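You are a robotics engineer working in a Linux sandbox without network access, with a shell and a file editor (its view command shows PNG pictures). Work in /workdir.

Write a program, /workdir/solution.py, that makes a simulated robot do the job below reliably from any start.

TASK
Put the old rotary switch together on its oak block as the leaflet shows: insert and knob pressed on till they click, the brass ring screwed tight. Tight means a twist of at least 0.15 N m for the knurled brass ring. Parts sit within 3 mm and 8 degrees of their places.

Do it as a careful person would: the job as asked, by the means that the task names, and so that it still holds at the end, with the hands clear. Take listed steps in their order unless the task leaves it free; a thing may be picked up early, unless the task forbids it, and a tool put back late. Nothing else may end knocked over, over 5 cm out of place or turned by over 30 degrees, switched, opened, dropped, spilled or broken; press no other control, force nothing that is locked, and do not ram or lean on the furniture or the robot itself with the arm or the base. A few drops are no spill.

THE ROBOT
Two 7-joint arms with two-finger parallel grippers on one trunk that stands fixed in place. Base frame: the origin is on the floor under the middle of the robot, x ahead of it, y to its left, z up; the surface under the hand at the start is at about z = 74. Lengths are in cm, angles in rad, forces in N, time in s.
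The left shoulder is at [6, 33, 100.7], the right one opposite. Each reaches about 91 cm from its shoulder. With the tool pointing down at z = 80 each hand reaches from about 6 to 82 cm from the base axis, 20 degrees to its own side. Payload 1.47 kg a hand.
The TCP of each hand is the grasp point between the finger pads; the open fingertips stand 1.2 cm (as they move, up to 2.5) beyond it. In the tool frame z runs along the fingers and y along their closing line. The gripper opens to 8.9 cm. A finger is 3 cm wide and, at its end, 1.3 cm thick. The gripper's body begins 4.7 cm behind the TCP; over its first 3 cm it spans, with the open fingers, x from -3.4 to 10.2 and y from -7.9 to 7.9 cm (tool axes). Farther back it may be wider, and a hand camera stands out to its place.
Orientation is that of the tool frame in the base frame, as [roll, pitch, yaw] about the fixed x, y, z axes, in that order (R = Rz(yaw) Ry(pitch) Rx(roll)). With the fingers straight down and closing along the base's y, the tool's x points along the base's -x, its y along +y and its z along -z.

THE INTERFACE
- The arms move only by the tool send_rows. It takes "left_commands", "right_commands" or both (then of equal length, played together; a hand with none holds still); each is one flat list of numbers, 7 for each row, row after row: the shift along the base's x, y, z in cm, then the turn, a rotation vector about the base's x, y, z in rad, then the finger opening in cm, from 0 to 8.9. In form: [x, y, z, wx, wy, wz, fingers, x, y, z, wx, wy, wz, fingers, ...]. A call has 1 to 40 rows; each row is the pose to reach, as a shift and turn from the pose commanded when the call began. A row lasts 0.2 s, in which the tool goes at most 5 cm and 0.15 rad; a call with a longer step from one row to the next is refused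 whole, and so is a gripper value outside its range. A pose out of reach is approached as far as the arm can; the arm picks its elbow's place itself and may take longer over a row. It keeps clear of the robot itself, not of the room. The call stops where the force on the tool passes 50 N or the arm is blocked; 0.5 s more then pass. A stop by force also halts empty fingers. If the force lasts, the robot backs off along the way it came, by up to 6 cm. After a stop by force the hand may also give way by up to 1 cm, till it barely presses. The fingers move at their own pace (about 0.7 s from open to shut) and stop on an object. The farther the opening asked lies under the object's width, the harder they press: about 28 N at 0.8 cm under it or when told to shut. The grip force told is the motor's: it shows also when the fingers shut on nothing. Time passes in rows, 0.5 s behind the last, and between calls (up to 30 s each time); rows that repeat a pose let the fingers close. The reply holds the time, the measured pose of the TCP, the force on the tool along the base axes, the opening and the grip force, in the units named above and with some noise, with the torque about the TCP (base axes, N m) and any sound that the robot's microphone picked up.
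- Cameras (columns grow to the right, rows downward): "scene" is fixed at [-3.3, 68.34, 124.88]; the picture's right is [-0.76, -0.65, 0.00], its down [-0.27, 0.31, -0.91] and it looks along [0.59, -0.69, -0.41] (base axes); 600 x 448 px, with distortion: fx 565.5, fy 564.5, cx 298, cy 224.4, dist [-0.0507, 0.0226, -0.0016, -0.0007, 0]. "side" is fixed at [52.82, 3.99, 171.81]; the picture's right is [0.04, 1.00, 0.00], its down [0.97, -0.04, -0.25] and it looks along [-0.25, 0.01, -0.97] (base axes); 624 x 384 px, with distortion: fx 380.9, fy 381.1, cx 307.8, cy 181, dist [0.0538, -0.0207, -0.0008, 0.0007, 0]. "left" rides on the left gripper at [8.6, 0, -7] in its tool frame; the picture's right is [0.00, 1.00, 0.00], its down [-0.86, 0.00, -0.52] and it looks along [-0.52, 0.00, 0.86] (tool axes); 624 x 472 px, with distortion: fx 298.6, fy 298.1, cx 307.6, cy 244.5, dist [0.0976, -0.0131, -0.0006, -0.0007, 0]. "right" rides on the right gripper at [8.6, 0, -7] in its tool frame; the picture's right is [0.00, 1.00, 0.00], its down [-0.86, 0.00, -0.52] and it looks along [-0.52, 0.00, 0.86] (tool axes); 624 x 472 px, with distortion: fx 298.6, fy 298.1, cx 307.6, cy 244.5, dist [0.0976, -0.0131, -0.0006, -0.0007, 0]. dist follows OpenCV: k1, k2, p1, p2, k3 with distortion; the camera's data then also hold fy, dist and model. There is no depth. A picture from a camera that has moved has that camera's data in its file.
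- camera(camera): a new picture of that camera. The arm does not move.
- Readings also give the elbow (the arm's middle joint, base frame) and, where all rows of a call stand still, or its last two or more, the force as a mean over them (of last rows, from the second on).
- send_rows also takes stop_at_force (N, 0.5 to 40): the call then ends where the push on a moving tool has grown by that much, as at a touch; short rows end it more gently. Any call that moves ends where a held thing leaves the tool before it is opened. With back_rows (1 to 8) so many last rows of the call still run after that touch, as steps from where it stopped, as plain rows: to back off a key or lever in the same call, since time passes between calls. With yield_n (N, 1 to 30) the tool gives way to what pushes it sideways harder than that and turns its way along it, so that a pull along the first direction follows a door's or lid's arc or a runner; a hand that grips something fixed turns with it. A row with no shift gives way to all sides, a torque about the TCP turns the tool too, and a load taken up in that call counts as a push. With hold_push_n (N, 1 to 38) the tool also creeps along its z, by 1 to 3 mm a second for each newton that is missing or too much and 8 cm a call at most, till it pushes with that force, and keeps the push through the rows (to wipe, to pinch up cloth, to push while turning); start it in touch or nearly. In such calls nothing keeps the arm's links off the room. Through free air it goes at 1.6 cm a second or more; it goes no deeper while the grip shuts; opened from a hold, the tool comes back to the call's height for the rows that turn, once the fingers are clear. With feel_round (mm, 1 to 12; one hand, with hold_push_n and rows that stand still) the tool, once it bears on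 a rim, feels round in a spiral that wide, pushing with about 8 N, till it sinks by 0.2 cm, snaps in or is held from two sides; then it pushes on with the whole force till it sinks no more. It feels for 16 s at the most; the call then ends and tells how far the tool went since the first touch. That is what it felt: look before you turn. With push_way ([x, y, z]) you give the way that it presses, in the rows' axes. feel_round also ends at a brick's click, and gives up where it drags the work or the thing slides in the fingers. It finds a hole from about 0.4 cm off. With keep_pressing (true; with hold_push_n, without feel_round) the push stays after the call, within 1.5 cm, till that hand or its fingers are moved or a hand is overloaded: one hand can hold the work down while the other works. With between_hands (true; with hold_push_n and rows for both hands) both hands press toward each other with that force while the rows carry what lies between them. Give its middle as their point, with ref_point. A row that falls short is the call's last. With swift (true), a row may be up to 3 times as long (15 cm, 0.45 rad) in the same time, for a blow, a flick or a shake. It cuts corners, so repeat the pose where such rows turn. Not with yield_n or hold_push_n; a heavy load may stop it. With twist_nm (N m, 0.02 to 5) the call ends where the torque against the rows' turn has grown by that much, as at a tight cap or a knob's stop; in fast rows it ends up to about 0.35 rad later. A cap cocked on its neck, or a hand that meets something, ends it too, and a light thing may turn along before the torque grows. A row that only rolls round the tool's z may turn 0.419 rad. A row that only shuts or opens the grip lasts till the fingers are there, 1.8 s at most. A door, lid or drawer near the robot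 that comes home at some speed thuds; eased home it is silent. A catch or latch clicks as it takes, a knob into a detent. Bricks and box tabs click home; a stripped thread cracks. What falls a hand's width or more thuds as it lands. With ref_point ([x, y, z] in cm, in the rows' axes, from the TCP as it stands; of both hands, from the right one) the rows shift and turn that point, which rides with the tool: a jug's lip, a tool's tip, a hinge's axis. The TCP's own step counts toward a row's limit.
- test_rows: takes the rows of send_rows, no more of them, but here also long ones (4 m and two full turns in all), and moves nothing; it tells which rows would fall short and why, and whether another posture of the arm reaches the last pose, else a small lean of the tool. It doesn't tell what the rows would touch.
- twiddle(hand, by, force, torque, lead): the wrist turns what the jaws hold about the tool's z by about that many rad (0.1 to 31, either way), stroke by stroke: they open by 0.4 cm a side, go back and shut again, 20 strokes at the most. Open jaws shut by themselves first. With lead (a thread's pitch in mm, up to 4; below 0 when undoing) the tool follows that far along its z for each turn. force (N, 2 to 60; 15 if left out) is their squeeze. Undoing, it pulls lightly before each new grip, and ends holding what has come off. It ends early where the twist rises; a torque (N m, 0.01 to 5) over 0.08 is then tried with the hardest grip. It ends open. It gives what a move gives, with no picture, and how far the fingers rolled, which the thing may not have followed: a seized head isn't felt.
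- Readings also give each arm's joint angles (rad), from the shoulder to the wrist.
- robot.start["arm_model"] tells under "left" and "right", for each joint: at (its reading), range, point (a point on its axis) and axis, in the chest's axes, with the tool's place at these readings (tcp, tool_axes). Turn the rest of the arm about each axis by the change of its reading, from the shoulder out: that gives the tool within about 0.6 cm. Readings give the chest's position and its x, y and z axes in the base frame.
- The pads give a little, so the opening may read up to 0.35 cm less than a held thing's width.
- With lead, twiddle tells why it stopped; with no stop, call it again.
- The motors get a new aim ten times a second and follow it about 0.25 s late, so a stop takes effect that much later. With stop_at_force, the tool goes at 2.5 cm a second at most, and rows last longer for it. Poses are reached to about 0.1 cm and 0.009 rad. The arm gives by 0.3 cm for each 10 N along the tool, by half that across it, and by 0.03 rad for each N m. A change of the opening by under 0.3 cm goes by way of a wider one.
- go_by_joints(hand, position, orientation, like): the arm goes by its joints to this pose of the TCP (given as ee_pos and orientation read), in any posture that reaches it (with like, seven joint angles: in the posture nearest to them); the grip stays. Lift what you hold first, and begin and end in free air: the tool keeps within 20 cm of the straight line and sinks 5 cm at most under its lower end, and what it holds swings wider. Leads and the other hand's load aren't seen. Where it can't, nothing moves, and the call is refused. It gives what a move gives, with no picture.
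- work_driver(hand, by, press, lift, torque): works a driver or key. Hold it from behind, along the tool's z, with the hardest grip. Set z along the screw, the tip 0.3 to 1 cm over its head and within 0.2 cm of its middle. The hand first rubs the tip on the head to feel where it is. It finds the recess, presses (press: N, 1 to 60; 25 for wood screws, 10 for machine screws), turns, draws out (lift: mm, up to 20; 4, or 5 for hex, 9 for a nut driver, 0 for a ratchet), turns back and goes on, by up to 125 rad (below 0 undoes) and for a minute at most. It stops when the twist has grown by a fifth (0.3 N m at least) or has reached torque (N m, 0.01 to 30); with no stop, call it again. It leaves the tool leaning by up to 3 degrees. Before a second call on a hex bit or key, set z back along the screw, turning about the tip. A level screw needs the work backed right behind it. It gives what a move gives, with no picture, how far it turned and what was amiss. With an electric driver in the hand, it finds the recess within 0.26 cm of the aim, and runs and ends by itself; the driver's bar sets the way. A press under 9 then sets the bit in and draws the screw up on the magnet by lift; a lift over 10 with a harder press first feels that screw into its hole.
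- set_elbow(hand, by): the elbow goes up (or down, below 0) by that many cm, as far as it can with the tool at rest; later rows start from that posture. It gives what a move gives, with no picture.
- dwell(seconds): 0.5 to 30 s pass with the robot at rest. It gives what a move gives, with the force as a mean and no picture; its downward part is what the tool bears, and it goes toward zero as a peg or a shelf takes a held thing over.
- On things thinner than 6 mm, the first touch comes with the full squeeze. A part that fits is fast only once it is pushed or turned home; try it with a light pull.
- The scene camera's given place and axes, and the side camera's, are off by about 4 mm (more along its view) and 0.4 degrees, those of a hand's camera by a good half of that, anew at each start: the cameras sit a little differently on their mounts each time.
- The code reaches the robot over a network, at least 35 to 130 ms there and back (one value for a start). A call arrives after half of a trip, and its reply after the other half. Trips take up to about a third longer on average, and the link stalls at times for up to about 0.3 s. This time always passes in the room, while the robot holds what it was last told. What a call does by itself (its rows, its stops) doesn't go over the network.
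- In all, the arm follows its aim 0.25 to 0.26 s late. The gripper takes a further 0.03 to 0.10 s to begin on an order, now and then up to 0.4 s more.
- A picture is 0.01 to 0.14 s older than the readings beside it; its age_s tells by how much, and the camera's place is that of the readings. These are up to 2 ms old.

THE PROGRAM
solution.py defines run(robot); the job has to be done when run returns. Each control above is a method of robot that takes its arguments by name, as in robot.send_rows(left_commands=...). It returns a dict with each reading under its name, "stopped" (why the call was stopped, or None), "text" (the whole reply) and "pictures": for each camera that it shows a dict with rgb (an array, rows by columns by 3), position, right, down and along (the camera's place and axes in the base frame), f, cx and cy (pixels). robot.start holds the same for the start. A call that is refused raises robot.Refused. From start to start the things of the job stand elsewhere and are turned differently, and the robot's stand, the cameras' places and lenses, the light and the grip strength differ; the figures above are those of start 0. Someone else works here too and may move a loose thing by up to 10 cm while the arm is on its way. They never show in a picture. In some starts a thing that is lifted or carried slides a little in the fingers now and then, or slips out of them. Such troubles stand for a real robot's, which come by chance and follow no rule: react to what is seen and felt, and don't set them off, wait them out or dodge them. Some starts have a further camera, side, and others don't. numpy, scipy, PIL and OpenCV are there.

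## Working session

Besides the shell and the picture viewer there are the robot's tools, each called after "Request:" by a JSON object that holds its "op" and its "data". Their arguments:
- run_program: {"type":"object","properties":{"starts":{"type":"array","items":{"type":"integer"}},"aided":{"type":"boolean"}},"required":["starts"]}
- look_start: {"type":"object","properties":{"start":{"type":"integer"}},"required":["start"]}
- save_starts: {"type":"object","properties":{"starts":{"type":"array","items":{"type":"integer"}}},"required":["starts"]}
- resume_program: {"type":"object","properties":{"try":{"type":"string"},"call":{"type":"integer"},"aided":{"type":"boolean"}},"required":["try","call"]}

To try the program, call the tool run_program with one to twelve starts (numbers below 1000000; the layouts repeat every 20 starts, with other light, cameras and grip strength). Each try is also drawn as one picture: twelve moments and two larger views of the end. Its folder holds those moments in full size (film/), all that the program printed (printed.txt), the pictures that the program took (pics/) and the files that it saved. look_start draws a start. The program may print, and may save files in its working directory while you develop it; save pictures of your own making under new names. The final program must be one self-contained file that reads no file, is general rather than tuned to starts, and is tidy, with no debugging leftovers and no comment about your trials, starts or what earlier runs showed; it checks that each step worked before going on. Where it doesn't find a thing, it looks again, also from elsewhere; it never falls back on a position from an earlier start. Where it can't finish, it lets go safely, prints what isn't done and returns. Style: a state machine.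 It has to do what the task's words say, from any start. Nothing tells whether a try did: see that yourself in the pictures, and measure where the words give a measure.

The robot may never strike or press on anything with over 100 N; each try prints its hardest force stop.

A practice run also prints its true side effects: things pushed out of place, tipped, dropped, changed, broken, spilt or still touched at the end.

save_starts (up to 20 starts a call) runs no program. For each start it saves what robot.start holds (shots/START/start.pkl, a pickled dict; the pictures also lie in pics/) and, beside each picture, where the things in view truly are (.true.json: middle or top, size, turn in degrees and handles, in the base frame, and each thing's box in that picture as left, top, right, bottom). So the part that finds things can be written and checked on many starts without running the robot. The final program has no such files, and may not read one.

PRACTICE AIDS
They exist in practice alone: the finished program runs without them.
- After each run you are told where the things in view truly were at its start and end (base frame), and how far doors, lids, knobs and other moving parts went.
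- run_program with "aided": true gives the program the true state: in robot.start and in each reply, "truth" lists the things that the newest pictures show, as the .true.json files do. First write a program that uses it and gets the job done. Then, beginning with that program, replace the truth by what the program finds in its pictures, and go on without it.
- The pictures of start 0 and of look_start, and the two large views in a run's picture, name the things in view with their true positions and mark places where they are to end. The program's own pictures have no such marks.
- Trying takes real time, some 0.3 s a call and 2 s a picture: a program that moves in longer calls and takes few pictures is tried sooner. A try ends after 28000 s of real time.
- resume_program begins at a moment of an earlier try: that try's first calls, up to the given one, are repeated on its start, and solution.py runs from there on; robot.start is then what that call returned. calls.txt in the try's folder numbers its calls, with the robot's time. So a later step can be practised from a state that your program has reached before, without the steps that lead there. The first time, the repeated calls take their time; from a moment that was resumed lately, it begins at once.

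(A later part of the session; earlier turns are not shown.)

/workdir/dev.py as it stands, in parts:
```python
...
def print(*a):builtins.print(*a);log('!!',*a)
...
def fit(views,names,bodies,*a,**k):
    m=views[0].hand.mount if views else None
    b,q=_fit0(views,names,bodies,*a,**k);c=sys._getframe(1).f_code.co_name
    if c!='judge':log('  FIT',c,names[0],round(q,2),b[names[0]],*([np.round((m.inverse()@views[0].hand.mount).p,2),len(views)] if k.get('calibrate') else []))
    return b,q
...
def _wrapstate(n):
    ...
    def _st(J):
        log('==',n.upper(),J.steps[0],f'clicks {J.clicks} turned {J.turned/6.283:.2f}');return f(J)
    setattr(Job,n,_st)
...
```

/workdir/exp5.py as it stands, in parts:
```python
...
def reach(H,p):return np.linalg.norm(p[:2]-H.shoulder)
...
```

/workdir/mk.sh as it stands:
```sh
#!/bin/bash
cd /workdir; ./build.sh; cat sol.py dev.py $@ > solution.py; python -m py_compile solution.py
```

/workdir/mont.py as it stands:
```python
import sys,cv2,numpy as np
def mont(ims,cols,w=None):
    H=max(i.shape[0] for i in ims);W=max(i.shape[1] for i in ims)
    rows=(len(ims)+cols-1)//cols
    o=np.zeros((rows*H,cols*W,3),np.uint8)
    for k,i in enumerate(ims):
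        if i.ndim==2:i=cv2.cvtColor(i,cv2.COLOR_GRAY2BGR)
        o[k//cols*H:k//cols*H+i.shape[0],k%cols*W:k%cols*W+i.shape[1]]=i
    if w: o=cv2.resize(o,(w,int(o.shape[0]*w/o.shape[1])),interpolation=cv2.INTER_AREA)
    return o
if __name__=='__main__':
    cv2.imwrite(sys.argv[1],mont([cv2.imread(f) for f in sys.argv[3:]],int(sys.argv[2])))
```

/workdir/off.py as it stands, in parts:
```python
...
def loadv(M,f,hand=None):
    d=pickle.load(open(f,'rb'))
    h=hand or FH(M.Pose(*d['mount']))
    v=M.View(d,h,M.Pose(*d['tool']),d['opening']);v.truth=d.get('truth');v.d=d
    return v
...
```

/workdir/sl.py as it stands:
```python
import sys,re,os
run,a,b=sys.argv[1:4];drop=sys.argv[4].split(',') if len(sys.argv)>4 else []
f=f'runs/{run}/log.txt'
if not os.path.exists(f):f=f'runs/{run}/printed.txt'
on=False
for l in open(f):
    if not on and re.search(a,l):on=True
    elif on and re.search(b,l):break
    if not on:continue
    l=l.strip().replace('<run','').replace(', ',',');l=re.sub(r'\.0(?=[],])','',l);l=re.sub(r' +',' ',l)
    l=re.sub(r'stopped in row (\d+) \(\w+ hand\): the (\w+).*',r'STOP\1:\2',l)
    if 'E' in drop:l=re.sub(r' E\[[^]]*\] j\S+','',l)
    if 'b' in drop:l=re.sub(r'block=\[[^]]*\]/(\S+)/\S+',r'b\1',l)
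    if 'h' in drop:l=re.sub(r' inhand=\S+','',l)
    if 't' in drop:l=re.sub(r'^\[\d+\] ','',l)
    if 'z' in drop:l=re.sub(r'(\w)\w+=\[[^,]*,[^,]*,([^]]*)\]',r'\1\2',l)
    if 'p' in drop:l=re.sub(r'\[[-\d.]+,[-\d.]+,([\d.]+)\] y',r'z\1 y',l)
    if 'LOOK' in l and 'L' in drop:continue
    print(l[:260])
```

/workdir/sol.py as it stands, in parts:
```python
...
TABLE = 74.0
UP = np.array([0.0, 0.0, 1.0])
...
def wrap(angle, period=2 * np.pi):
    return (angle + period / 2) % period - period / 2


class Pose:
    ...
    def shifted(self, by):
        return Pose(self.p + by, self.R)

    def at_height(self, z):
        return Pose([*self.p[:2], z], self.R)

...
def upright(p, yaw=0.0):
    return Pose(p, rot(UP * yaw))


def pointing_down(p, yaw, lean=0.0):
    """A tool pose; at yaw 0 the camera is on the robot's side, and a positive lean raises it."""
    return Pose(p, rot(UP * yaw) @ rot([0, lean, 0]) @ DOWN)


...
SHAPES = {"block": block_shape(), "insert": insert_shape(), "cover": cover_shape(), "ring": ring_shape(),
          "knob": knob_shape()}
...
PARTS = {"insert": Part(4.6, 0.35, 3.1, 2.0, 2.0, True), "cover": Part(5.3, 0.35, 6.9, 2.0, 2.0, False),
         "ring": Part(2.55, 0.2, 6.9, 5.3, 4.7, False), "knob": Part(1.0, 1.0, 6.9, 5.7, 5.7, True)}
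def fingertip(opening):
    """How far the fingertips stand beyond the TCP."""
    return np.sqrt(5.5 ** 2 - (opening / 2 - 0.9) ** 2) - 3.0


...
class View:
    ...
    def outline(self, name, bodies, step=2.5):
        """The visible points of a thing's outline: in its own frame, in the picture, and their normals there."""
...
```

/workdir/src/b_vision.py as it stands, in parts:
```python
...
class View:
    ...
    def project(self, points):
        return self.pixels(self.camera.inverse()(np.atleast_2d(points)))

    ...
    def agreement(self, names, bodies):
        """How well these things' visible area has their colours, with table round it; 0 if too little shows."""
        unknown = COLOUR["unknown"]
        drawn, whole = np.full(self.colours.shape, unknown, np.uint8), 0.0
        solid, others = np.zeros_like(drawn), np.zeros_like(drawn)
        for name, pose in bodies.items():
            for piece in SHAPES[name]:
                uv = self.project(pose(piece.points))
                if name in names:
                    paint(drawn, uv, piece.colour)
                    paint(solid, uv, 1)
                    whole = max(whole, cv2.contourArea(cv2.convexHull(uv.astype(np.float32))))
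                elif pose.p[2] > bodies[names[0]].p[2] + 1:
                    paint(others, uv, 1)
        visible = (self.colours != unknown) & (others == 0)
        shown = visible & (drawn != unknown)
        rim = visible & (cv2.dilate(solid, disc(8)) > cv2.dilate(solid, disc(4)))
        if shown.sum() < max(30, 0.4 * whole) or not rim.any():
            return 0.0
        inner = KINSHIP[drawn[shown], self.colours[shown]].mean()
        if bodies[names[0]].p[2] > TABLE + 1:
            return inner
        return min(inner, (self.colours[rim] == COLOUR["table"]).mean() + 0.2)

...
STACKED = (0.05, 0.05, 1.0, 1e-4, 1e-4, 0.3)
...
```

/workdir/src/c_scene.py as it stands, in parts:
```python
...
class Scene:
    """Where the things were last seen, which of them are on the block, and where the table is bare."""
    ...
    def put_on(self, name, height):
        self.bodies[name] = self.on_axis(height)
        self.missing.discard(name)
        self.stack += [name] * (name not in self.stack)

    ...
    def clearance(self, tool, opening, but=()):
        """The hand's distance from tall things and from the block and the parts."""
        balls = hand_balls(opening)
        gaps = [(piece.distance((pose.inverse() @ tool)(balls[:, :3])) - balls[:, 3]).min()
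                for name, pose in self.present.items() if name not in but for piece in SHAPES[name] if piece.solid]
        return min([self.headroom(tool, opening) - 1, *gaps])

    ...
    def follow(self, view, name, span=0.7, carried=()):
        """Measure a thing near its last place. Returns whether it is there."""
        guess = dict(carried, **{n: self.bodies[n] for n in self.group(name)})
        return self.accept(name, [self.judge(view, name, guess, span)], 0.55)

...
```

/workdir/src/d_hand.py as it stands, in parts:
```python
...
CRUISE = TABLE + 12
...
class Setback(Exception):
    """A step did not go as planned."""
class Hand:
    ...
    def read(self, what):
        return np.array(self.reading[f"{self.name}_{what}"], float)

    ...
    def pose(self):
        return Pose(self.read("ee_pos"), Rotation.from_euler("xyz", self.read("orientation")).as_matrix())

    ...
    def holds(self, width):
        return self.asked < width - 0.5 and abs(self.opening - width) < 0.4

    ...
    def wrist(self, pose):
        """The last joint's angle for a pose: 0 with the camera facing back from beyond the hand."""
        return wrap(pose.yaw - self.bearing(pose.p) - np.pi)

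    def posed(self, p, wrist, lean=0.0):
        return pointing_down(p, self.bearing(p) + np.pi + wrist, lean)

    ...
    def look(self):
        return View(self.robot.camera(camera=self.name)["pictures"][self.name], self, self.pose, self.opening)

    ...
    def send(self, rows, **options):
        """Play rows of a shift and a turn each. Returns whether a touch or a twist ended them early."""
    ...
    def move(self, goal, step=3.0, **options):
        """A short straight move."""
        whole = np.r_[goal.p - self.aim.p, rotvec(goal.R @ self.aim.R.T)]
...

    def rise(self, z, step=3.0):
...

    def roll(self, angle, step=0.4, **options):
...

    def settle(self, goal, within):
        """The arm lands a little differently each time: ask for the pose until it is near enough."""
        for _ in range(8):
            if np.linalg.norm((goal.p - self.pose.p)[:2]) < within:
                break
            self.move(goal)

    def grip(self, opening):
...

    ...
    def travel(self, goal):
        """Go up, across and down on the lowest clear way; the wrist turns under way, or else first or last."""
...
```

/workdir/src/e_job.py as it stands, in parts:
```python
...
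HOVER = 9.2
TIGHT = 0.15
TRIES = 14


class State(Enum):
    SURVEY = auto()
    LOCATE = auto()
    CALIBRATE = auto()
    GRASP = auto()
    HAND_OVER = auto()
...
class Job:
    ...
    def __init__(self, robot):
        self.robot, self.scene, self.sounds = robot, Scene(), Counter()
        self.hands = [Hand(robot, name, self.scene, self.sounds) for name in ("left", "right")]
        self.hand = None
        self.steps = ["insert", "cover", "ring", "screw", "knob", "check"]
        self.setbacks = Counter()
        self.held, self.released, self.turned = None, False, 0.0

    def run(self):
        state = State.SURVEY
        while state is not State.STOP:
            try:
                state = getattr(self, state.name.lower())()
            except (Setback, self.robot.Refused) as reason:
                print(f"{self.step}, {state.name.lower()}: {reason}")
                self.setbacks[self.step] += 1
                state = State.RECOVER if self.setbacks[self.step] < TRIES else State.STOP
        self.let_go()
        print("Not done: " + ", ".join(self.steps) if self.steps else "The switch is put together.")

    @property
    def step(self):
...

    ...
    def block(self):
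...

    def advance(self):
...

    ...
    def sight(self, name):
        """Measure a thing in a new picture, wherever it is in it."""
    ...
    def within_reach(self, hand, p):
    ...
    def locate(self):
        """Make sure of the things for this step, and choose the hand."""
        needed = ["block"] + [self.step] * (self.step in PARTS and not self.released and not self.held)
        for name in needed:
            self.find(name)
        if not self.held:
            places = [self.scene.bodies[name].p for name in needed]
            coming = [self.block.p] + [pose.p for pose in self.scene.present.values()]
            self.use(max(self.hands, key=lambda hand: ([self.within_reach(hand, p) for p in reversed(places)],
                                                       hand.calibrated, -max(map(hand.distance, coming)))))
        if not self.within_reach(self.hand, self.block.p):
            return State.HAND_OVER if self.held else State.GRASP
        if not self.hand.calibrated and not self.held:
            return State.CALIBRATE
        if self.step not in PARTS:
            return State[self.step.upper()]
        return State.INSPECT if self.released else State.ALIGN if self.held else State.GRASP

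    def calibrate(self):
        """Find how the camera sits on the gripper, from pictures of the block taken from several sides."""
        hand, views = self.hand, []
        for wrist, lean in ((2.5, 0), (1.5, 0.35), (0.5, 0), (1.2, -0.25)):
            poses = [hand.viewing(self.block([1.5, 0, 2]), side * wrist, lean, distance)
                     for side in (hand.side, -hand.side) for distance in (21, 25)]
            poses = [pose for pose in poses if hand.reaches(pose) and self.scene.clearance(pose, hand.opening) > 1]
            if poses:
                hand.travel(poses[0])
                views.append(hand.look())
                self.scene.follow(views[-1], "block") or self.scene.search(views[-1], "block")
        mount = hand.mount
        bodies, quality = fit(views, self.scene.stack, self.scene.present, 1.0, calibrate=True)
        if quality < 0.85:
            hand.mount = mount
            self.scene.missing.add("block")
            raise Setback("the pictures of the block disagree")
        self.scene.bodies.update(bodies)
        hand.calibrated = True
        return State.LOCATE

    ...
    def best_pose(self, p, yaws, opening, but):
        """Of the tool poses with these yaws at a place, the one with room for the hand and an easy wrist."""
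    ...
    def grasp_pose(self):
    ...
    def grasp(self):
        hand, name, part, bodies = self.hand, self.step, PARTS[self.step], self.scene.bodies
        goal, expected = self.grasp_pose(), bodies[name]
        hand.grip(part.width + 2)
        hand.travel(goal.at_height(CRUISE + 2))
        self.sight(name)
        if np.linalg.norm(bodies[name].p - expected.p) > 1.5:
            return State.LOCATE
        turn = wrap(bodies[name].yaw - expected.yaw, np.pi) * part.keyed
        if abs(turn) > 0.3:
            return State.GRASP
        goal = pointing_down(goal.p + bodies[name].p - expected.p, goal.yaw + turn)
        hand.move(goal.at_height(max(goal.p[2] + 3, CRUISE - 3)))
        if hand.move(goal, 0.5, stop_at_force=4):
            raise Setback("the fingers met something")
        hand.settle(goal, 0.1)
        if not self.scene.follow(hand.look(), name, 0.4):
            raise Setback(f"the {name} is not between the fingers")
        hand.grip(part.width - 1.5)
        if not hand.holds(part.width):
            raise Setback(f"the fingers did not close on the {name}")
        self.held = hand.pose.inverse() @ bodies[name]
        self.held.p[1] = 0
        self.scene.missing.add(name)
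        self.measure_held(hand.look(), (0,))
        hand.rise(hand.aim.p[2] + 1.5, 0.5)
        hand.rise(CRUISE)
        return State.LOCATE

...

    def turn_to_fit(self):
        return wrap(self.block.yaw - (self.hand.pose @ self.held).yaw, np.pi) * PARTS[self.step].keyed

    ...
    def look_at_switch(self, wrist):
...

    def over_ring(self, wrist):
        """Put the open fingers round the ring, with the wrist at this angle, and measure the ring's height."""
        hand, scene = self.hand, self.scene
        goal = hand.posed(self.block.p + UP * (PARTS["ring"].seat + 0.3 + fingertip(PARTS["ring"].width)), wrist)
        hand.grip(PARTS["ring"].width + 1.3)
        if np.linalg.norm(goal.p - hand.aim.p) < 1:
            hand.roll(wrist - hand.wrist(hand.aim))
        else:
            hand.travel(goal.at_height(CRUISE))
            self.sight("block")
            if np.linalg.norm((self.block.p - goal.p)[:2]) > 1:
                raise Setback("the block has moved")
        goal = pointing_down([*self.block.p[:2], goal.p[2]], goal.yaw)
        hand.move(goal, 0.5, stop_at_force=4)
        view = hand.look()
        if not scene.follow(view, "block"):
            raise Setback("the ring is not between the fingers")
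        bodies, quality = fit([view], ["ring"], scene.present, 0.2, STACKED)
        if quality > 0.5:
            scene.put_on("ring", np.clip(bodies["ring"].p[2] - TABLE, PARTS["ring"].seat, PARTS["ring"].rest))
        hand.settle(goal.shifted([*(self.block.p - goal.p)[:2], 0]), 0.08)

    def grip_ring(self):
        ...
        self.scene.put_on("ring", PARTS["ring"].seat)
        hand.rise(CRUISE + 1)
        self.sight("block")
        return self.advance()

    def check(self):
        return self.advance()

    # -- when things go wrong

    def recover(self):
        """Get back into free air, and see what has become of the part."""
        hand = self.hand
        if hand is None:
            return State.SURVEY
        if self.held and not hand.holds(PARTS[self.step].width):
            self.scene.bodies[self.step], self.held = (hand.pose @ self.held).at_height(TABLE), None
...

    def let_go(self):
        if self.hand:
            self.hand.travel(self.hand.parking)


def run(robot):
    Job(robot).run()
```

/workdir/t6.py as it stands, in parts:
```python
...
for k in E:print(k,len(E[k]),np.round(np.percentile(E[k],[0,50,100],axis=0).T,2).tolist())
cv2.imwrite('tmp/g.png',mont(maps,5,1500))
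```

```bash
cd /workdir && python sl.py 019_start1 '== SCREW' '== LOCATE knob' L,b,E,z,p,h | sed 's/ i7[0-9.]*\/[-0-9]*\/0//' | cut -c1-150
```

```text
== SCREW screw clicks 1 turned 0.00
[147] r grip<over_ring z87.04 y111 F[-0.4,1.2,0.5] Tz-0.01 o3.86 b-29 r79.3/-163/0
[150] r swing<travel z86.52 y-133 F[-0.8,0.5,-0.2] Tz-0.01 o3.86 b-29 r79.3/-163/0
[153] r swing<travel z85.99 y-16 F[-0.2,-0.4,0.5] Tz0.0 o3.86 b-29 r79.3/-163/0
SEE follow block True [0.76] <[38.66,-1.98,74] -28.4> e-0/1
[157] r move<over_ring z81.51 y-16 F[-0.5,0.1,-0.5] Tz-0.02 o3.86 b-29 r79.3/-163/0
SEE follow block True [0.72] <[38.65,-1.97,74] -28.4> e-0/1
FIT over_ring ring 0.95 <[38.61,-1.97,79.35] -29.7>
[158] r grip<grip_ring z81.53 y-16 F[0.2,0,-0.1] Tz0.0 o2.61 b-29 r79.3/-163/0
[162] r roll<screw z81.46 y103 F[-0.4,0.6,1.7] Tz0.0 o2.61 b-29 r79.2/-43/0
== SCREW screw clicks 1 turned 0.67
[164] r grip<over_ring z81.36 y103 F[-0.1,0.4,0.3] Tz0.01 o3.89 b-29 r79.2/-43/0
[167] r roll<over_ring z81.29 y-16 F[-0.2,0,-0.6] Tz0.02 o3.89 b-29 r79.2/-43/0
[168] r move<over_ring z81.41 y-16 F[0.8,-0.8,0.1] Tz0.01 o3.89 b-29 r79.2/-43/0
SEE follow block True [0.71] <[38.63,-2.03,74] -28.4> e-0/1
FIT over_ring ring 0.91 <[38.59,-2.03,79.31] -29.4>
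[170] r move<settle z81.5 y-16 F[-0.2,-0.4,-0.1] Tz-0.01 o3.89 b-29 r79.2/-43/0
[171] r grip<grip_ring z81.5 y-16 F[-0.3,0.8,1.2] Tz0.0 o2.58 b-29 r79.2/-43/0
[175] r roll<screw z81.41 y103 F[-0.3,-0.4,2.4] Tz-0.01 o2.58 b-29 r79.2/76/0
== SCREW screw clicks 1 turned 1.34
[176] r grip<over_ring z81.29 y103 F[0.4,0.7,0] Tz-0.02 o3.9 b-29 r79.2/76/0
[179] r roll<over_ring z81.34 y-16 F[0.1,-0.4,0.3] Tz-0.02 o3.9 b-29 r79.2/76/0
[180] r move<over_ring z81.44 y-16 F[0,0.7,0.5] Tz0.02 o3.9 b-29 r79.2/76/0
SEE follow block True [0.71] <[38.61,-2.05,74] -28.4> e-0/1
FIT over_ring ring 0.95 <[38.57,-2.05,79.24] -29.3>
[182] r grip<grip_ring z81.44 y-16 F[0.9,1,-0.4] Tz0.04 o2.6 b-29 r79.2/76/0
[186] r roll<screw z81.35 y103 F[-0.6,-1.1,2.9] Tz0.01 o2.6 b-29 r79.1/-165/0
== SCREW screw clicks 1 turned 2.01
[187] r grip<over_ring z81.23 y103 F[-0.3,-0.3,-0.2] Tz-0.02 o3.88 b-29 r79.1/-165/0
[190] r roll<over_ring z81.2 y-16 F[0.5,-0.6,0.1] Tz0.0 o3.88 b-29 r79.1/-165/0
[192] r move<over_ring z81.46 y-16 F[-0.4,-0.2,1] Tz0.02 o3.88 b-29 r79.1/-165/0
SEE follow block True [0.71] <[38.58,-2.06,74] -28.4> e-0/1
FIT over_ring ring 0.96 <[38.54,-2.07,79.18] -30.2>
[193] r move<settle z81.46 y-16 F[0.1,-0.7,0] Tz0.04 o3.88 b-29 r79.1/-165/0
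[195] r grip<grip_ring z81.48 y-16 F[-1.2,-0.1,0.6] Tz0.0 o2.6 b-28 r79.1/-165/0
[199] r roll<screw z81.41 y103 F[-0.5,-2.2,3] Tz0.03 o2.6 b-29 r79/-45/0
== SCREW screw clicks 1 turned 2.68
[200] r grip<over_ring z81.35 y103 F[-0.4,-0.2,0.8] Tz0.01 o3.86 b-29 r79/-46/0
[203] r roll<over_ring z81.32 y-16 F[-0.3,0.5,-0.3] Tz-0.01 o3.86 b-29 r79/-46/0
[204] r move<over_ring z81.52 y-16 F[-0.7,-0.1,-0.1] Tz0.02 o3.86 b-29 r79/-46/0
SEE follow block True [0.71] <[38.45,-2.09,74] -28.3> e-0/1
FIT over_ring ring 0.96 <[38.41,-2.09,79.1] -24.6>
[206] r move<settle z81.51 y-16 F[0.4,-0.5,-0.8] Tz0.0 o3.86 b-29 r79/-46/0
[207] r grip<grip_ring z81.51 y-16 F[0.9,-0.3,1.3] Tz0.03 o2.61 b-29 r79/-46/0
[211] r roll<screw z81.45 y103 F[-0.6,-1.5,2.5] Tz-0.06 o2.61 b-29 r79/73/0
== SCREW screw clicks 1 turned 3.34
[212] r grip<over_ring z81.34 y103 F[-0.4,0,-0.3] Tz-0.02 o3.8 b-29 r79/73/0
[216] r roll<over_ring z81.4 y-16 F[0.5,-1.1,0.8] Tz-0.01 o3.8 b-29 r79/73/0
[217] r move<over_ring z81.51 y-16 F[-0.9,0.8,-0.3] Tz0.01 o3.8 b-29 r79/73/0
SEE follow block True [0.71] <[38.4,-2.12,74] -28.8> e-0/0
FIT over_ring ring 0.97 <[38.36,-2.12,79.06] -24.8>
[218] r move<settle z81.5 y-16 F[0.5,0.3,0.5] Tz0.02 o3.8 b-29 r79/73/0
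[220] r grip<grip_ring z81.51 y-16 F[0.5,0.4,0.8] Tz0.01 o2.61 b-29 r79/73/0
[224] r roll<screw z81.43 y103 F[1.1,-1.3,2.2] Tz0.01 o2.61 b-29 r78.9/-168/0
== SCREW screw clicks 1 turned 4.01
[225] r grip<over_ring z81.31 y103 F[-0.4,0.1,-0.4] Tz0.01 o3.87 b-29 r78.9/-168/0
[228] r roll<over_ring z81.31 y-16 F[-0.4,-0.9,0.2] Tz-0.02 o3.87 b-29 r78.9/-168/0
[229] r move<over_ring z81.47 y-16 F[-0.4,0,0.1] Tz0.03 o3.87 b-29 r78.9/-168/0
SEE follow block True [0.71] <[38.36,-2.16,74] -28.6> e-0/0
FIT over_ring ring 0.96 <[38.31,-2.16,78.98] -32.5>
[231] r move<settle z81.46 y-16 F[-0.2,0.2,0.2] Tz0.0 o3.87 b-29 r78.9/-168/0
[232] r grip<grip_ring z81.58 y-16 F[0.7,0.6,2.9] Tz-0.01 o2.6 b-29 r78.9/-167/0
[236] r roll<screw z81.51 y103 F[1,0.5,3.3] Tz0.05 o2.6 b-29 r78.8/-48/0
== SCREW screw clicks 1 turned 4.68
[238] r grip<over_ring z81.43 y103 F[0.2,0.5,-0.5] Tz-0.01 o3.88 b-29 r78.8/-48/0
[241] r roll<over_ring z81.42 y-16 F[-0.5,-0.3,0] Tz-0.01 o3.88 b-29 r78.8/-48/0
[242] r move<over_ring z81.53 y-16 F[-0.2,-0.4,0] Tz0.0 o3.88 b-29 r78.8/-48/0
SEE follow block True [0.72] <[38.31,-2.24,74] -28.8> e-0/0
FIT over_ring ring 0.95 <[38.27,-2.24,78.92] -29.1>
[244] r move<settle z81.54 y-16 F[0.7,0.6,0.9] Tz0.0 o3.88 b-29 r78.8/-48/0
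[245] r grip<grip_ring z81.54 y-16 F[0.3,-0.6,0.3] Tz-0.03 o2.6 b-29 r78.8/-48/0
[249] r roll<screw z81.45 y103 F[-0.7,-0.3,2.5] Tz0.0 o2.6 b-29 r78.8/71/0
== SCREW screw clicks 1 turned 5.35
[250] r grip<over_ring z81.33 y103 F[-0.7,0.8,0.3] Tz0.0 o3.86 b-29 r78.8/71/0
[253] r roll<over_ring z81.34 y-16 F[-0.3,-0.8,-0.6] Tz0.0 o3.86 b-29 r78.8/71/0
[255] r move<over_ring z81.44 y-16 F[0.4,0,-0.5] Tz0.02 o3.86 b-29 r78.8/71/0
SEE follow block True [0.72] <[38.31,-2.24,74] -29.0> e-0/0
FIT over_ring ring 0.94 <[38.28,-2.24,78.84] -31.0>
[256] r move<settle z81.44 y-16 F[0.4,0.4,-0.2] Tz0.0 o3.86 b-29 r78.8/71/0
[258] r move<settle z81.45 y-16 F[0.2,-0.6,0.4] Tz-0.04 o3.86 b-29 r78.8/71/0
== TIGHTEN screw clicks 1 turned 5.35
[259] r grip<over_ring z81.45 y-16 F[0.8,0.2,0.1] Tz0.01 o3.86 b-29 r78.8/71/0
[260] r roll<over_ring z81.45 y-16 F[0,-0.2,0.4] Tz0.03 o3.86 b-29 r78.8/71/0
[261] r move<over_ring z81.47 y-16 F[0.8,0.5,0] Tz0.04 o3.86 b-29 r78.8/71/0
SEE follow block True [0.72] <[38.32,-2.24,74] -28.9> e-0/0
FIT over_ring ring 0.94 <[38.28,-2.24,78.85] -29.7>
[264] r move<tighten z80.93 y-16 F[0.2,-0.4,-0.2] Tz-0.01 o3.86 b-29 r78.8/71/0
[265] r grip<grip_ring z81.25 y-16 F[0.6,-1.2,6.8] Tz0.01 o2.58 b-29 r78.8/71/0
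[267] r tighten<<module> z81.23 y-16 F[-4.8,-6.2,17.3] Tz-0.02 o2.58 b-29 r78.8/71/0
[268] r roll<tighten z81.22 y-25 F[-2.9,-4.8,17] Tz0.04 o2.58 b-29 r78.8/62/0
[269] r roll<tighten z81.22 y-33 F[-1.8,-4.7,17] Tz0.02 o2.58 b-29 r78.8/53/0
[271] r roll<tighten z81.21 y-42 F[-2.9,-2.9,18.5] Tz0.0 o2.58 b-30 r78.8/45/0
[272] r roll<tighten z81.21 y-50 F[-2.8,-3.2,19.1] Tz0.03 o2.58 b-30 r78.8/36/0
[273] r roll<tighten z81.21 y-59 F[-2.9,-3.3,18.2] Tz0.06 o2.58 b-30 r78.8/28/0
[275] r roll<tighten z81.21 y-68 F[-1.9,-3.1,18.9] Tz0.05 o2.58 b-30 r78.8/19/0
[276] r roll<tighten z81.2 y-76 F[-2.3,-4,17.8] Tz0.06 o2.58 b-30 r78.8/11/0
[278] r roll<tighten z81.2 y-84 F[-2.5,-2.1,16] Tz0.07 o2.58 b-30 r78.8/2/0
[279] r roll<tighten z81.19 y-93 F[-2.2,-3.9,17.3] Tz0.11 o2.58 b-30 r78.7/-7/0
[280] r roll<tighten z81.19 y-102 F[-2.9,-3.6,19.4] Tz0.09 o2.58 b-30 r78.7/-15/0
[282] r roll<tighten z81.19 y-110 F[-3.8,-3.3,17.5] Tz0.06 o2.58 b-30 r78.7/-24/0
[283] r roll<tighten z81.19 y-119 F[-2.8,-1.1,18] Tz0.09 o2.58 b-30 r78.7/-32/0
[284] r roll<tighten z81.2 y-128 F[-2.9,-0.9,16.6] Tz0.11 o2.58 b-30 r78.7/-41/0
[286] r roll<tighten z81.19 y-136 F[-3.3,-2.4,19.2] Tz0.09 o2.58 b-30 r78.7/-49/0
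[287] r roll<tighten z81.19 y-145 F[-4.2,-2.7,19.1] Tz0.08 o2.58 b-30 r78.7/-58/0
[288] r roll<tighten z81.18 y-153 F[-2.5,0.2,16.9] Tz0.07 o2.58 b-30 r78.7/-67/0
[290] r roll<tighten z81.18 y-162 F[-4,-0.8,18.7] Tz0.1 o2.58 b-31 r78.7/-75/0
[292] r roll<tighten z81.18 y-170 F[-5.1,-0.3,17.2] Tz0.15 o2.58 b-31 r78.7/-84/0
[293] r roll<tighten z81.19 y-179 F[-2.6,-0.2,17.2] Tz0.12 o2.58 b-31 r78.7/-92/0
[294] r roll<tighten z81.19 y173 F[-2.6,-0.8,20] Tz0.14 o2.58 b-31 r78.7/-101/0
[296] r roll<tighten z81.19 y164 F[-2.4,0.3,17.4] Tz0.11 o2.58 b-31 r78.7/-110/0
[297] r roll<tighten z81.19 y155 F[-2.4,0.7,17.5] Tz0.06 o2.58 b-31 r78.7/-118/0
[298] r roll<tighten z81.19 y147 F[-3.4,-0.8,19.9] Tz0.09 o2.58 b-31 r78.7/-126/0
[300] r roll<tighten z81.19 y138 F[-0.7,1.2,18.1] Tz0.05 o2.58 b-31 r78.7/-135/0
[301] r roll<tighten z81.19 y129 F[-1.7,-0.7,19.1] Tz0.12 o2.58 b-31 r78.7/-144/0
[302] r roll<tighten z81.19 y121 F[-1,0.1,18] Tz0.07 o2.58 b-31 r78.7/-153/0
[304] r roll<tighten z81.21 y112 F[-0.1,0.7,18.8] Tz0.14 o2.58 b-31 r78.7/-161/0
[305] r roll<tighten z81.21 y104 F[-0.8,-0.4,18.4] Tz0.11 o2.58 b-31 r78.7/-169/0
[307] r grip<tighten z81.19 y104 F[-0.4,0,-0.5] Tz0.02 o3.88 b-31 r78.7/-169/0
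[308] r grip<over_ring z81.2 y104 F[0.5,-1,0.3] Tz-0.01 o3.88 b-31 r78.7/-169/0
[311] r roll<over_ring z80.35 y-16 F[-0.2,1.3,3.1] Tz-0.02 o4.96 b26 r78.7/-107/0
[312] r move<over_ring z80.93 y-16 F[0.1,-1.2,9.1] Tz0.0 o3.91 b26 r78.7/-106/0 | STOP3:force
SEE follow block False [0.47]
!! screw,tighten: the ring is not between the fingers
== RECOVER screw clicks 1 turned 5.35
[315] r grip<recover z80.97 y-16 F[0.2,0.2,-0.5] Tz0.0 o5.43 b26 r78.7/-106/0
[316] r move<rise z86.65 y-16 F[0.1,-0.3,0.3] Tz0.0 o5.43 b26 r78.7/-106/0
== LOCATE screw clicks 1 turned 5.35
== SCREW screw clicks 1 turned 5.35
[318] r grip<over_ring z86.65 y-16 F[-0.6,0.3,0.3] Tz-0.02 o3.85 b26 r78.7/-106/0
[319] r swing<travel z86.03 y-16 F[-0.1,-0.1,0.4] Tz-0.01 o3.85 b26 r78.7/-106/0
SEE follow block False [0.44]
SEE search block True [0.77,0.42,0.41] <[38.12,-2.26,74] 26.0> e-0/0
[327] r move<over_ring z81.45 y-16 F[-0.5,0,0.1] Tz-0.01 o3.85 b26 r78.7/-106/0
SEE follow block True [0.7] <[38.11,-2.3,74] 26.1> e-0/0
FIT over_ring ring 0.95 <[38.08,-2.3,78.78] 28.4>
== TIGHTEN screw clicks 1 turned 5.35
[329] r grip<over_ring z81.46 y-16 F[0.6,0.1,-1] Tz0.0 o3.85 b26 r78.7/-106/0
[330] r roll<over_ring z81.46 y-16 F[-0.3,-0.9,-0.3] Tz-0.01 o3.85 b26 r78.7/-106/0
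[331] r move<over_ring z81.46 y-16 F[-0.4,0.4,0.9] Tz-0.03 o3.85 b26 r78.7/-106/0
SEE follow block True [0.71] <[38.11,-2.3,74] 26.1> e-0/0
FIT over_ring ring 0.94 <[38.08,-2.3,78.79] 28.2>
[334] r move<tighten z80.93 y-16 F[0.8,-0.1,0.7] Tz0.0 o3.85 b26 r78.7/-106/0
[335] r grip<grip_ring z81.24 y-16 F[-1.9,-2.3,9.2] Tz0.04 o2.6 b26 r78.7/-106/0
[337] r tighten<<module> z81.2 y-16 F[-4.5,-4.2,16.9] Tz-0.01 o2.6 b26 r78.7/-106/0
[338] r roll<tighten z81.2 y-24 F[-3.7,-5.1,18.9] Tz0.13 o2.6 b26 r78.7/-115/0
[339] r roll<tighten z81.19 y-33 F[-1.6,-3.5,15.7] Tz0.13 o2.6 b26 r78.7/-123/0
[341] r roll<tighten z81.19 y-41 F[-2.2,-3,17.7] Tz0.17 o2.6 b26 r78.7/-132/0
[342] r roll<tighten z81.21 y-50 F[-2.8,-5,18.2] Tz0.21 o2.6 b26 r78.7/-136/0
[343] r roll<tighten z81.19 y-59 F[-1.5,-5.6,17.1] Tz0.1 o2.58 b26 r78.7/-139/0
[345] r roll<tighten z81.21 y-67 F[-0.4,-3.4,17.4] Tz0.18 o2.54 b24 r78.7/-143/0
[346] r roll<tighten z81.21 y-76 F[-2.3,-4,17.8] Tz0.23 o2.54 b24 r78.7/-150/0
[348] r roll<tighten z81.21 y-84 F[-1.9,-3.8,18] Tz0.24 o2.54 b24 r78.7/-157/0
[349] r roll<tighten z81.19 y-93 F[-1.8,-3.4,18] Tz0.27 o2.54 b20 r78.7/-166/0
[350] r roll<tighten z81.2 y-101 F[-0.5,-2.9,17.1] Tz0.27 o2.54 b17 r78.7/-174/0
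[352] r roll<tighten z81.2 y-110 F[-1.4,-4.1,18.9] Tz0.22 o2.54 b15 r78.7/178/0
[353] r roll<tighten z81.2 y-118 F[0.7,-2.3,17.4] Tz0.32 o2.54 b9 r78.7/169/0
[354] r roll<tighten z81.2 y-127 F[-0.7,-1.6,18.4] Tz0.26 o2.54 b4 r78.7/161/0
[356] r roll<tighten z81.19 y-135 F[-1.9,-1.2,18.4] Tz0.3 o2.54 b-2 r78.7/153/0
[358] r grip<tighten z81.18 y-135 F[0.7,0.2,0.4] Tz-0.01 o3.85 b-2 r78.7/153/0
[359] r move<rise z86.43 y-136 F[0.4,-0.4,0] Tz0.0 o3.85 b-2 r78.7/153/0
SEE follow block False [0.43]
SEE search block True [0.85,0.46,0.46] <[38.52,-1.78,74] -1.5> e0/0
```

```bash
cd /workdir && cat > vv.py <<'E'
"""vv.py RUN tags... : picture with outlines + colour classes"""
import sys,pickle,numpy as np,cv2,sol as M,off
from mont import mont
PAL=np.array([(60,120,60),(255,255,255),(170,220,230),(30,90,170),(30,30,90),(0,200,230),(200,60,0),(0,0,0)],np.uint8)
def load(run,tag):
    v=off.loadv(M,f'runs/{run}/v{int(tag):03d}.pkl');v.rgb=v.d['rgb'];v.hand.calibrated=True
    S=M.Scene();S.bodies={k:M.Pose(*b) for k,b in v.d['bodies'].items()};S.stack=v.d['stack'];S.missing=v.d['missing']
    v.held=v.d['held'] and M.Pose(*v.d['held'])
    return v,S
if __name__=='__main__':
    ims=[];cls='-c' in sys.argv;A=[a for a in sys.argv[2:] if a!='-c']
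    for t in A:
        v,S=load(sys.argv[1],t);im=np.ascontiguousarray(v.rgb[...,::-1]);B=S.present
        if v.held:B[v.d['step']]=v.tool@v.held
        for n in B:
            for q in v.outline(n,B,5)[1]:cv2.circle(im,tuple(np.round(q).astype(int).tolist()),0,(255,0,255),-1)
        cv2.putText(im,t+' '+v.d['who'],(5,18),0,.6,(0,255,255),1)
        ims+=[im]+([PAL[v.colours]] if cls else [])
    cv2.imwrite('tmp/g.png',mont(ims,min(len(ims),4 if len(ims)>4 else 2),1600 if len(ims)>4 else None))
E
grep -n "LOOK" runs/019_start1/log.txt | awk '{print $3,$4}' | tr '\n' ';' | cut -c1-1500; python vv.py 019_start1 -c 12 17 24 26
```

```text
v000 survey<<module>;v001 survey<<module>;v002 survey<<module>;v003 survey<<module>;v004 calibrate<<module>;v005 calibrate<<module>;v006 calibrate<<module>;v007 calibrate<<module>;v008 sight<grasp;v009 grasp<<module>;v010 grasp<<module>;v011 align<<module>;v012 align<<module>;v013 sight<inspect;v014 sight<grasp;v015 grasp<<module>;v016 grasp<<module>;v017 align<<module>;v018 align<<module>;v019 sight<inspect;v020 sight<grasp;v021 grasp<<module>;v022 grasp<<module>;v023 align<<module>;v024 align<<module>;v025 sight<inspect;v026 sight<over_ring;v027 over_ring<screw;v028 over_ring<screw;v029 over_ring<screw;v030 over_ring<screw;v031 over_ring<screw;v032 over_ring<screw;v033 over_ring<screw;v034 over_ring<screw;v035 over_ring<screw;v036 over_ring<tighten;v037 over_ring<tighten;v038 sight<over_ring;v039 over_ring<screw;v040 over_ring<tighten;v041 sight<tighten;v042 sight<grasp;v043 grasp<<module>;v044 grasp<<module>;v045 align<<module>;v046 align<<module>;v047 sight<inspect;
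```

View /workdir/tmp/g.png

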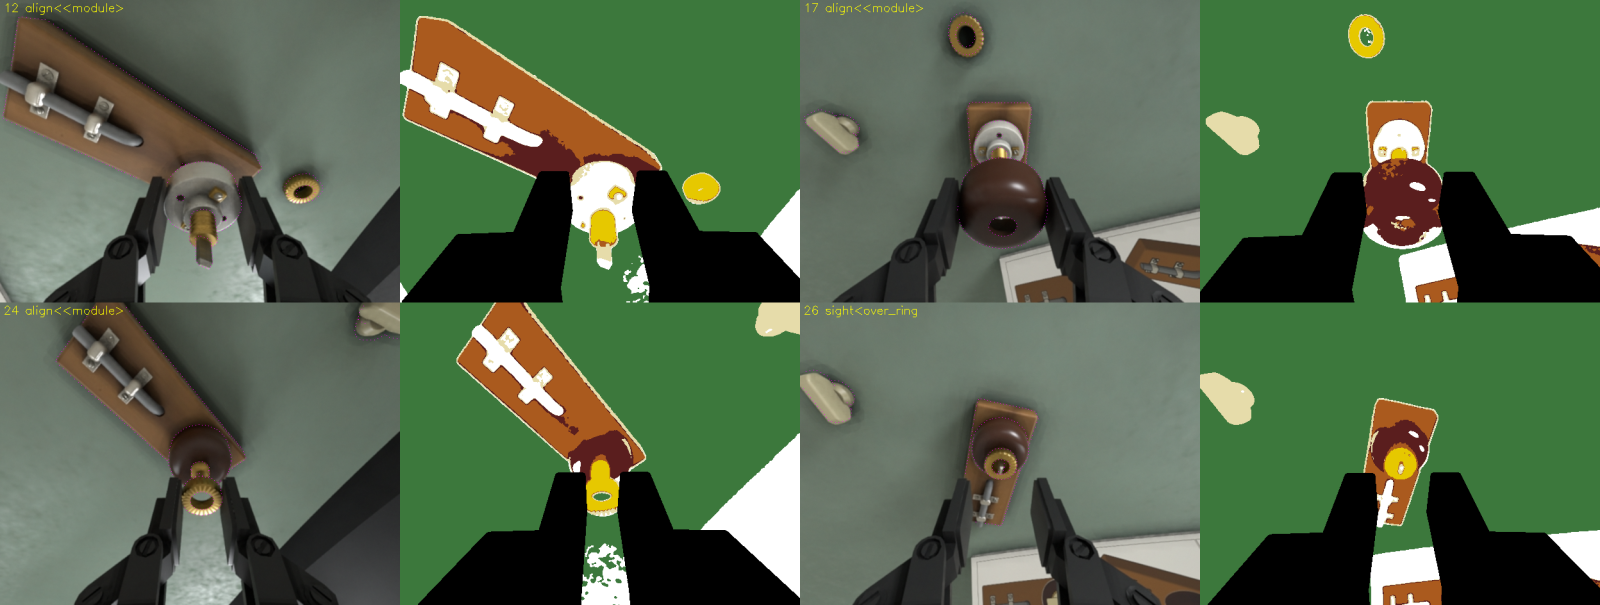

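```bash
cd /workdir && python - <<'E'
p='src/b_vision.py';s=open(p).read()
s=s.replace('''        for name, pose in bodies.items():
            for piece in SHAPES[name]:
                uv = self.project(pose(piece.points))
                if name in names:''','''        for name, pose in ((name, bodies[name]) for name in SHAPES if name in bodies):
            for piece in SHAPES[name]:
                uv = self.project(pose(piece.points))
                if name in names:''')
open(p,'w').write(s)

p='src/d_hand.py';s=open(p).read()
s=s.replace('''    def settle(self, goal''','''    def press(self, force):
        self.send([np.zeros(6)] * 5, hold_push_n=force)

    def settle(self, goal''')
open(p,'w').write(s)

p='src/e_job.py';s=open(p).read()
s=s.replace('''TIGHT = 0.15
TRIES = 14
''','''TRIES = 14

PITCH = 0.1
FREE_TURNS = 5.75
STROKE = 4.2
HOLD_DOWN = 22
TIGHT, AMPLY_TIGHT, FIRM = 0.17, 0.2, 0.27
''')
s=s.replace('''        self.held, self.released, self.turned = None, False, 0.0
''','''        self.held, self.released = None, False
        self.turns, self.ring_heights, self.proofs = 0.0, [], []
''')
old=s[s.index("        if not self.within_reach(self.hand, self.block.p):"):s.index("    def calibrate(self")]
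new='''        if not self.within_reach(self.hand, self.block.p):
            if not self.held and len(needed) == 1:
                raise Setback("the block is out of reach")
            return State.HAND_OVER if self.held else State.GRASP
        if not self.hand.calibrated and not self.held:
            return State.CALIBRATE
        if self.step not in PARTS:
            return State[self.step.upper()]
        return State.INSPECT if self.released else State.ALIGN if self.held else State.GRASP

'''
s=s.replace(old,new)
old=s[s.index("        goal, expected = self.grasp_pose()"):s.index("        hand.move(goal.at_height(max(goal")]
new='''        hand.grip(part.width + 2)
        for _ in range(3):
            goal, expected = self.grasp_pose(), bodies[name]
            hand.travel(goal.at_height(max(goal.p[2] + 6, CRUISE + 2)))
            self.sight(name)
            shift, turn = bodies[name].p - expected.p, wrap(bodies[name].yaw - expected.yaw, np.pi) * part.keyed
            if np.linalg.norm(shift) < 1.5 and abs(turn) < 0.3:
                break
        else:
            raise Setback(f"the {name} does not keep still")
        goal = pointing_down(goal.p + shift, goal.yaw + turn)
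'''
s=s.replace(old,new)
s=s.replace('''    def turn_to_fit(self):''','''    def set_down(self, hands):
        """Put the held part on a free spot of the table that these hands reach."""
        hand, name = self.hand, self.step
        spots = [np.r_[x, y, TABLE] for x in range(32, 56, 4) for y in range(-32, 33, 4)]
        poses = [hand.posed(spot + UP * self.held.p[2], 2.0 * hand.side) for spot in spots
                 if all(self.within_reach(other, spot) for other in hands)]
        goal = max(poses, key=lambda pose: min(4, self.scene.clearance(pose, 8.9), self.scene.clearance(pose, 0))
                   - 0.02 * np.linalg.norm(pose.p - hand.aim.p))
        hand.travel(goal.at_height(CRUISE))
        if not hand.move(goal.shifted(-0.5 * UP), 0.3, stop_at_force=3) or hand.pose.p[2] > goal.p[2] + 1.2:
            raise Setback(f"found no footing for the {name}")
        hand.grip(PARTS[name].width + 2)
        self.scene.bodies[name], self.held = upright([*goal(self.held.p)[:2], TABLE], (goal @ self.held).yaw), None
        self.scene.missing.discard(name)
        hand.rise(CRUISE)

    def hand_over(self):
        """This hand does not reach the block: leave the part to the other one."""
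        self.set_down(self.hands)
        return State.LOCATE

    def turn_to_fit(self):''')
old=s[s.index("    def over_ring(self"):s.index("    # -- when things go wrong")]
new='''    def grip_ring(self, wrist):
        """Close the fingers round the ring, clear of the cover, with the wrist at this angle."""
        hand, scene, ring = self.hand, self.scene, PARTS["ring"]
        height = TABLE + ring.seat + 0.45 + fingertip(ring.width)
        if hand.asked != ring.width + 1.3:
            hand.grip(ring.width + 1.3)
        if np.linalg.norm(self.block.at_height(height).p - hand.aim.p) < 1:
            hand.roll(wrist - hand.wrist(hand.aim))
        else:
            hand.travel(hand.posed(self.block.at_height(CRUISE).p, wrist))
            self.sight("block")
            if np.linalg.norm((self.block.p - hand.aim.p)[:2]) > 1:
                raise Setback("the block has moved")
            if hand.move(hand.posed(self.block.at_height(height).p, wrist), 0.5, stop_at_force=4):
                raise Setback("the fingers met something")
        view = hand.look()
        found = scene.follow(view, "block")
        bodies, quality = fit([view], ["ring"], scene.present, 0.2, STACKED)
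        if not found or quality < 0.5:
            raise Setback("the ring is not between the fingers")
        self.ring_heights.append(bodies["ring"].p[2] - TABLE)
        scene.put_on("ring", np.clip(self.ring_heights[-1], ring.seat, ring.rest))
        goal = hand.posed(self.block.at_height(height).p, wrist)
        hand.move(goal)
        hand.settle(goal, 0.1)
        hand.grip(0)
        if not hand.holds(ring.width):
            raise Setback("the fingers did not close on the ring")

    def screw(self):
        """Run the ring down by one long, light stroke. Only turns by which it was seen to sink are counted."""
        hand = self.hand
        if self.turns > FREE_TURNS - 0.1:
            return State.TIGHTEN
        if len(self.ring_heights) > 25:
            raise Setback("the ring does not run down")
        self.grip_ring(STROKE / 2)
        self.turns = min(self.turns, (self.ring_heights[0] - self.ring_heights[-1]) / PITCH + 0.7)
        hand.roll(-min(STROKE, (FREE_TURNS - self.turns) * 2 * np.pi), 0.35, hold_push_n=3, twist_nm=0.1)
        self.turns += (STROKE / 2 - hand.wrist(hand.pose)) / (2 * np.pi)
        hand.grip(PARTS["ring"].width + 1.3)
        return State.SCREW

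    def tighten(self):
        """One slow stroke, pushing down so that the block stays put.

        Under the push the fingers soon slide onto the cover and rub on it. So a stroke goes on to a firm twist, and
        only the twist at its beginning counts as proof that the ring is tight.
        """
        hand, twists = self.hand, [0.0]
        if len(self.proofs) > 8:
            raise Setback("the ring does not get tight")
        self.grip_ring(STROKE / 2 - 0.2 * (len(self.proofs) % 4))
        hand.press(HOLD_DOWN)
        clear = hand.pose.p[2] - 0.25
        proof = 0.0
        while len(twists) < 32 and np.mean(twists[-2:]) < FIRM and sum(t > AMPLY_TIGHT for t in twists) < 7:
            hand.roll(-0.1 if len(twists) > 3 else -0.06, 0.06, hold_push_n=HOLD_DOWN)
            twists.append(hand.twist)
            if len(twists) <= 5:
                proof = max(proof, hand.twist)
        self.proofs.append(proof)
        hand.press(1)
        hand.grip(PARTS["ring"].width + 1.3)
        hand.rise(CRUISE)
        if max(self.proofs) < (AMPLY_TIGHT if len(self.proofs) < 4 else TIGHT):
            return State.TIGHTEN
        self.scene.put_on("ring", PARTS["ring"].seat)
        self.sight("block")
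        return self.advance()

    def check(self):
        """If insert or knob was heard to come loose again, press on the knob till both have clicked."""
        hand = self.hand
        if self.clicks < 2 and self.setbacks[self.step] < 3:
            self.look_at_switch(1.5)
            top = self.block.p + UP * (PARTS["knob"].seat + 2.5 + fingertip(0))
            goal = self.best_pose(top, self.block.yaw + np.array([-0.5, 0.5]) * np.pi, 0, self.scene.stack)
            hand.grip(0)
            hand.travel(goal.at_height(CRUISE + 1))
            if hand.move(goal.shifted(-0.5 * UP), 0.15, stop_at_force=4):
                hand.press(12 + 6 * self.setbacks[self.step])
            hand.rise(CRUISE + 1)
            if self.clicks < 2:
                raise Setback("no click was heard")
        return self.advance()

'''
s=s.replace(old,new)
old=s[s.index("    def let_go(self"):s.index("def run(robot)")]
new='''    def let_go(self):
        """Put down what is held and take the hand away."""
        for _ in range(3 if self.hand else 0):
            try:
                self.hand.rise(CRUISE)
                if self.held and self.hand.holds(PARTS[self.step].width):
                    self.set_down([self.hand])
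                self.hand.travel(self.hand.parking)
                return
            except (Setback, self.robot.Refused) as reason:
                print(f"letting go: {reason}")


'''
s=s.replace(old,new)
s=s.replace("        clear = hand.pose.p[2] - 0.25\n","")
s=s.replace('''            (Setback''','''            (Setback''')
s=s.replace('''                state = State.RECOVER if self.setbacks[self.step] < TRIES else State.STOP
''','''                state = State.RECOVER
            if self.steps and self.setbacks[self.step] >= TRIES:
                self.free_fingers()
                state = State.STOP
''') if False else s
open(p,'w').write(s)
s=open('dev.py').read()
s=s.replace("turned {J.turned/6.283:.2f}","turns {J.turns:.2f}").replace("TRIES=5","TRIES=8")
open('dev.py','w').write(s)
E
./mk.sh
```

```text
(no output)
```

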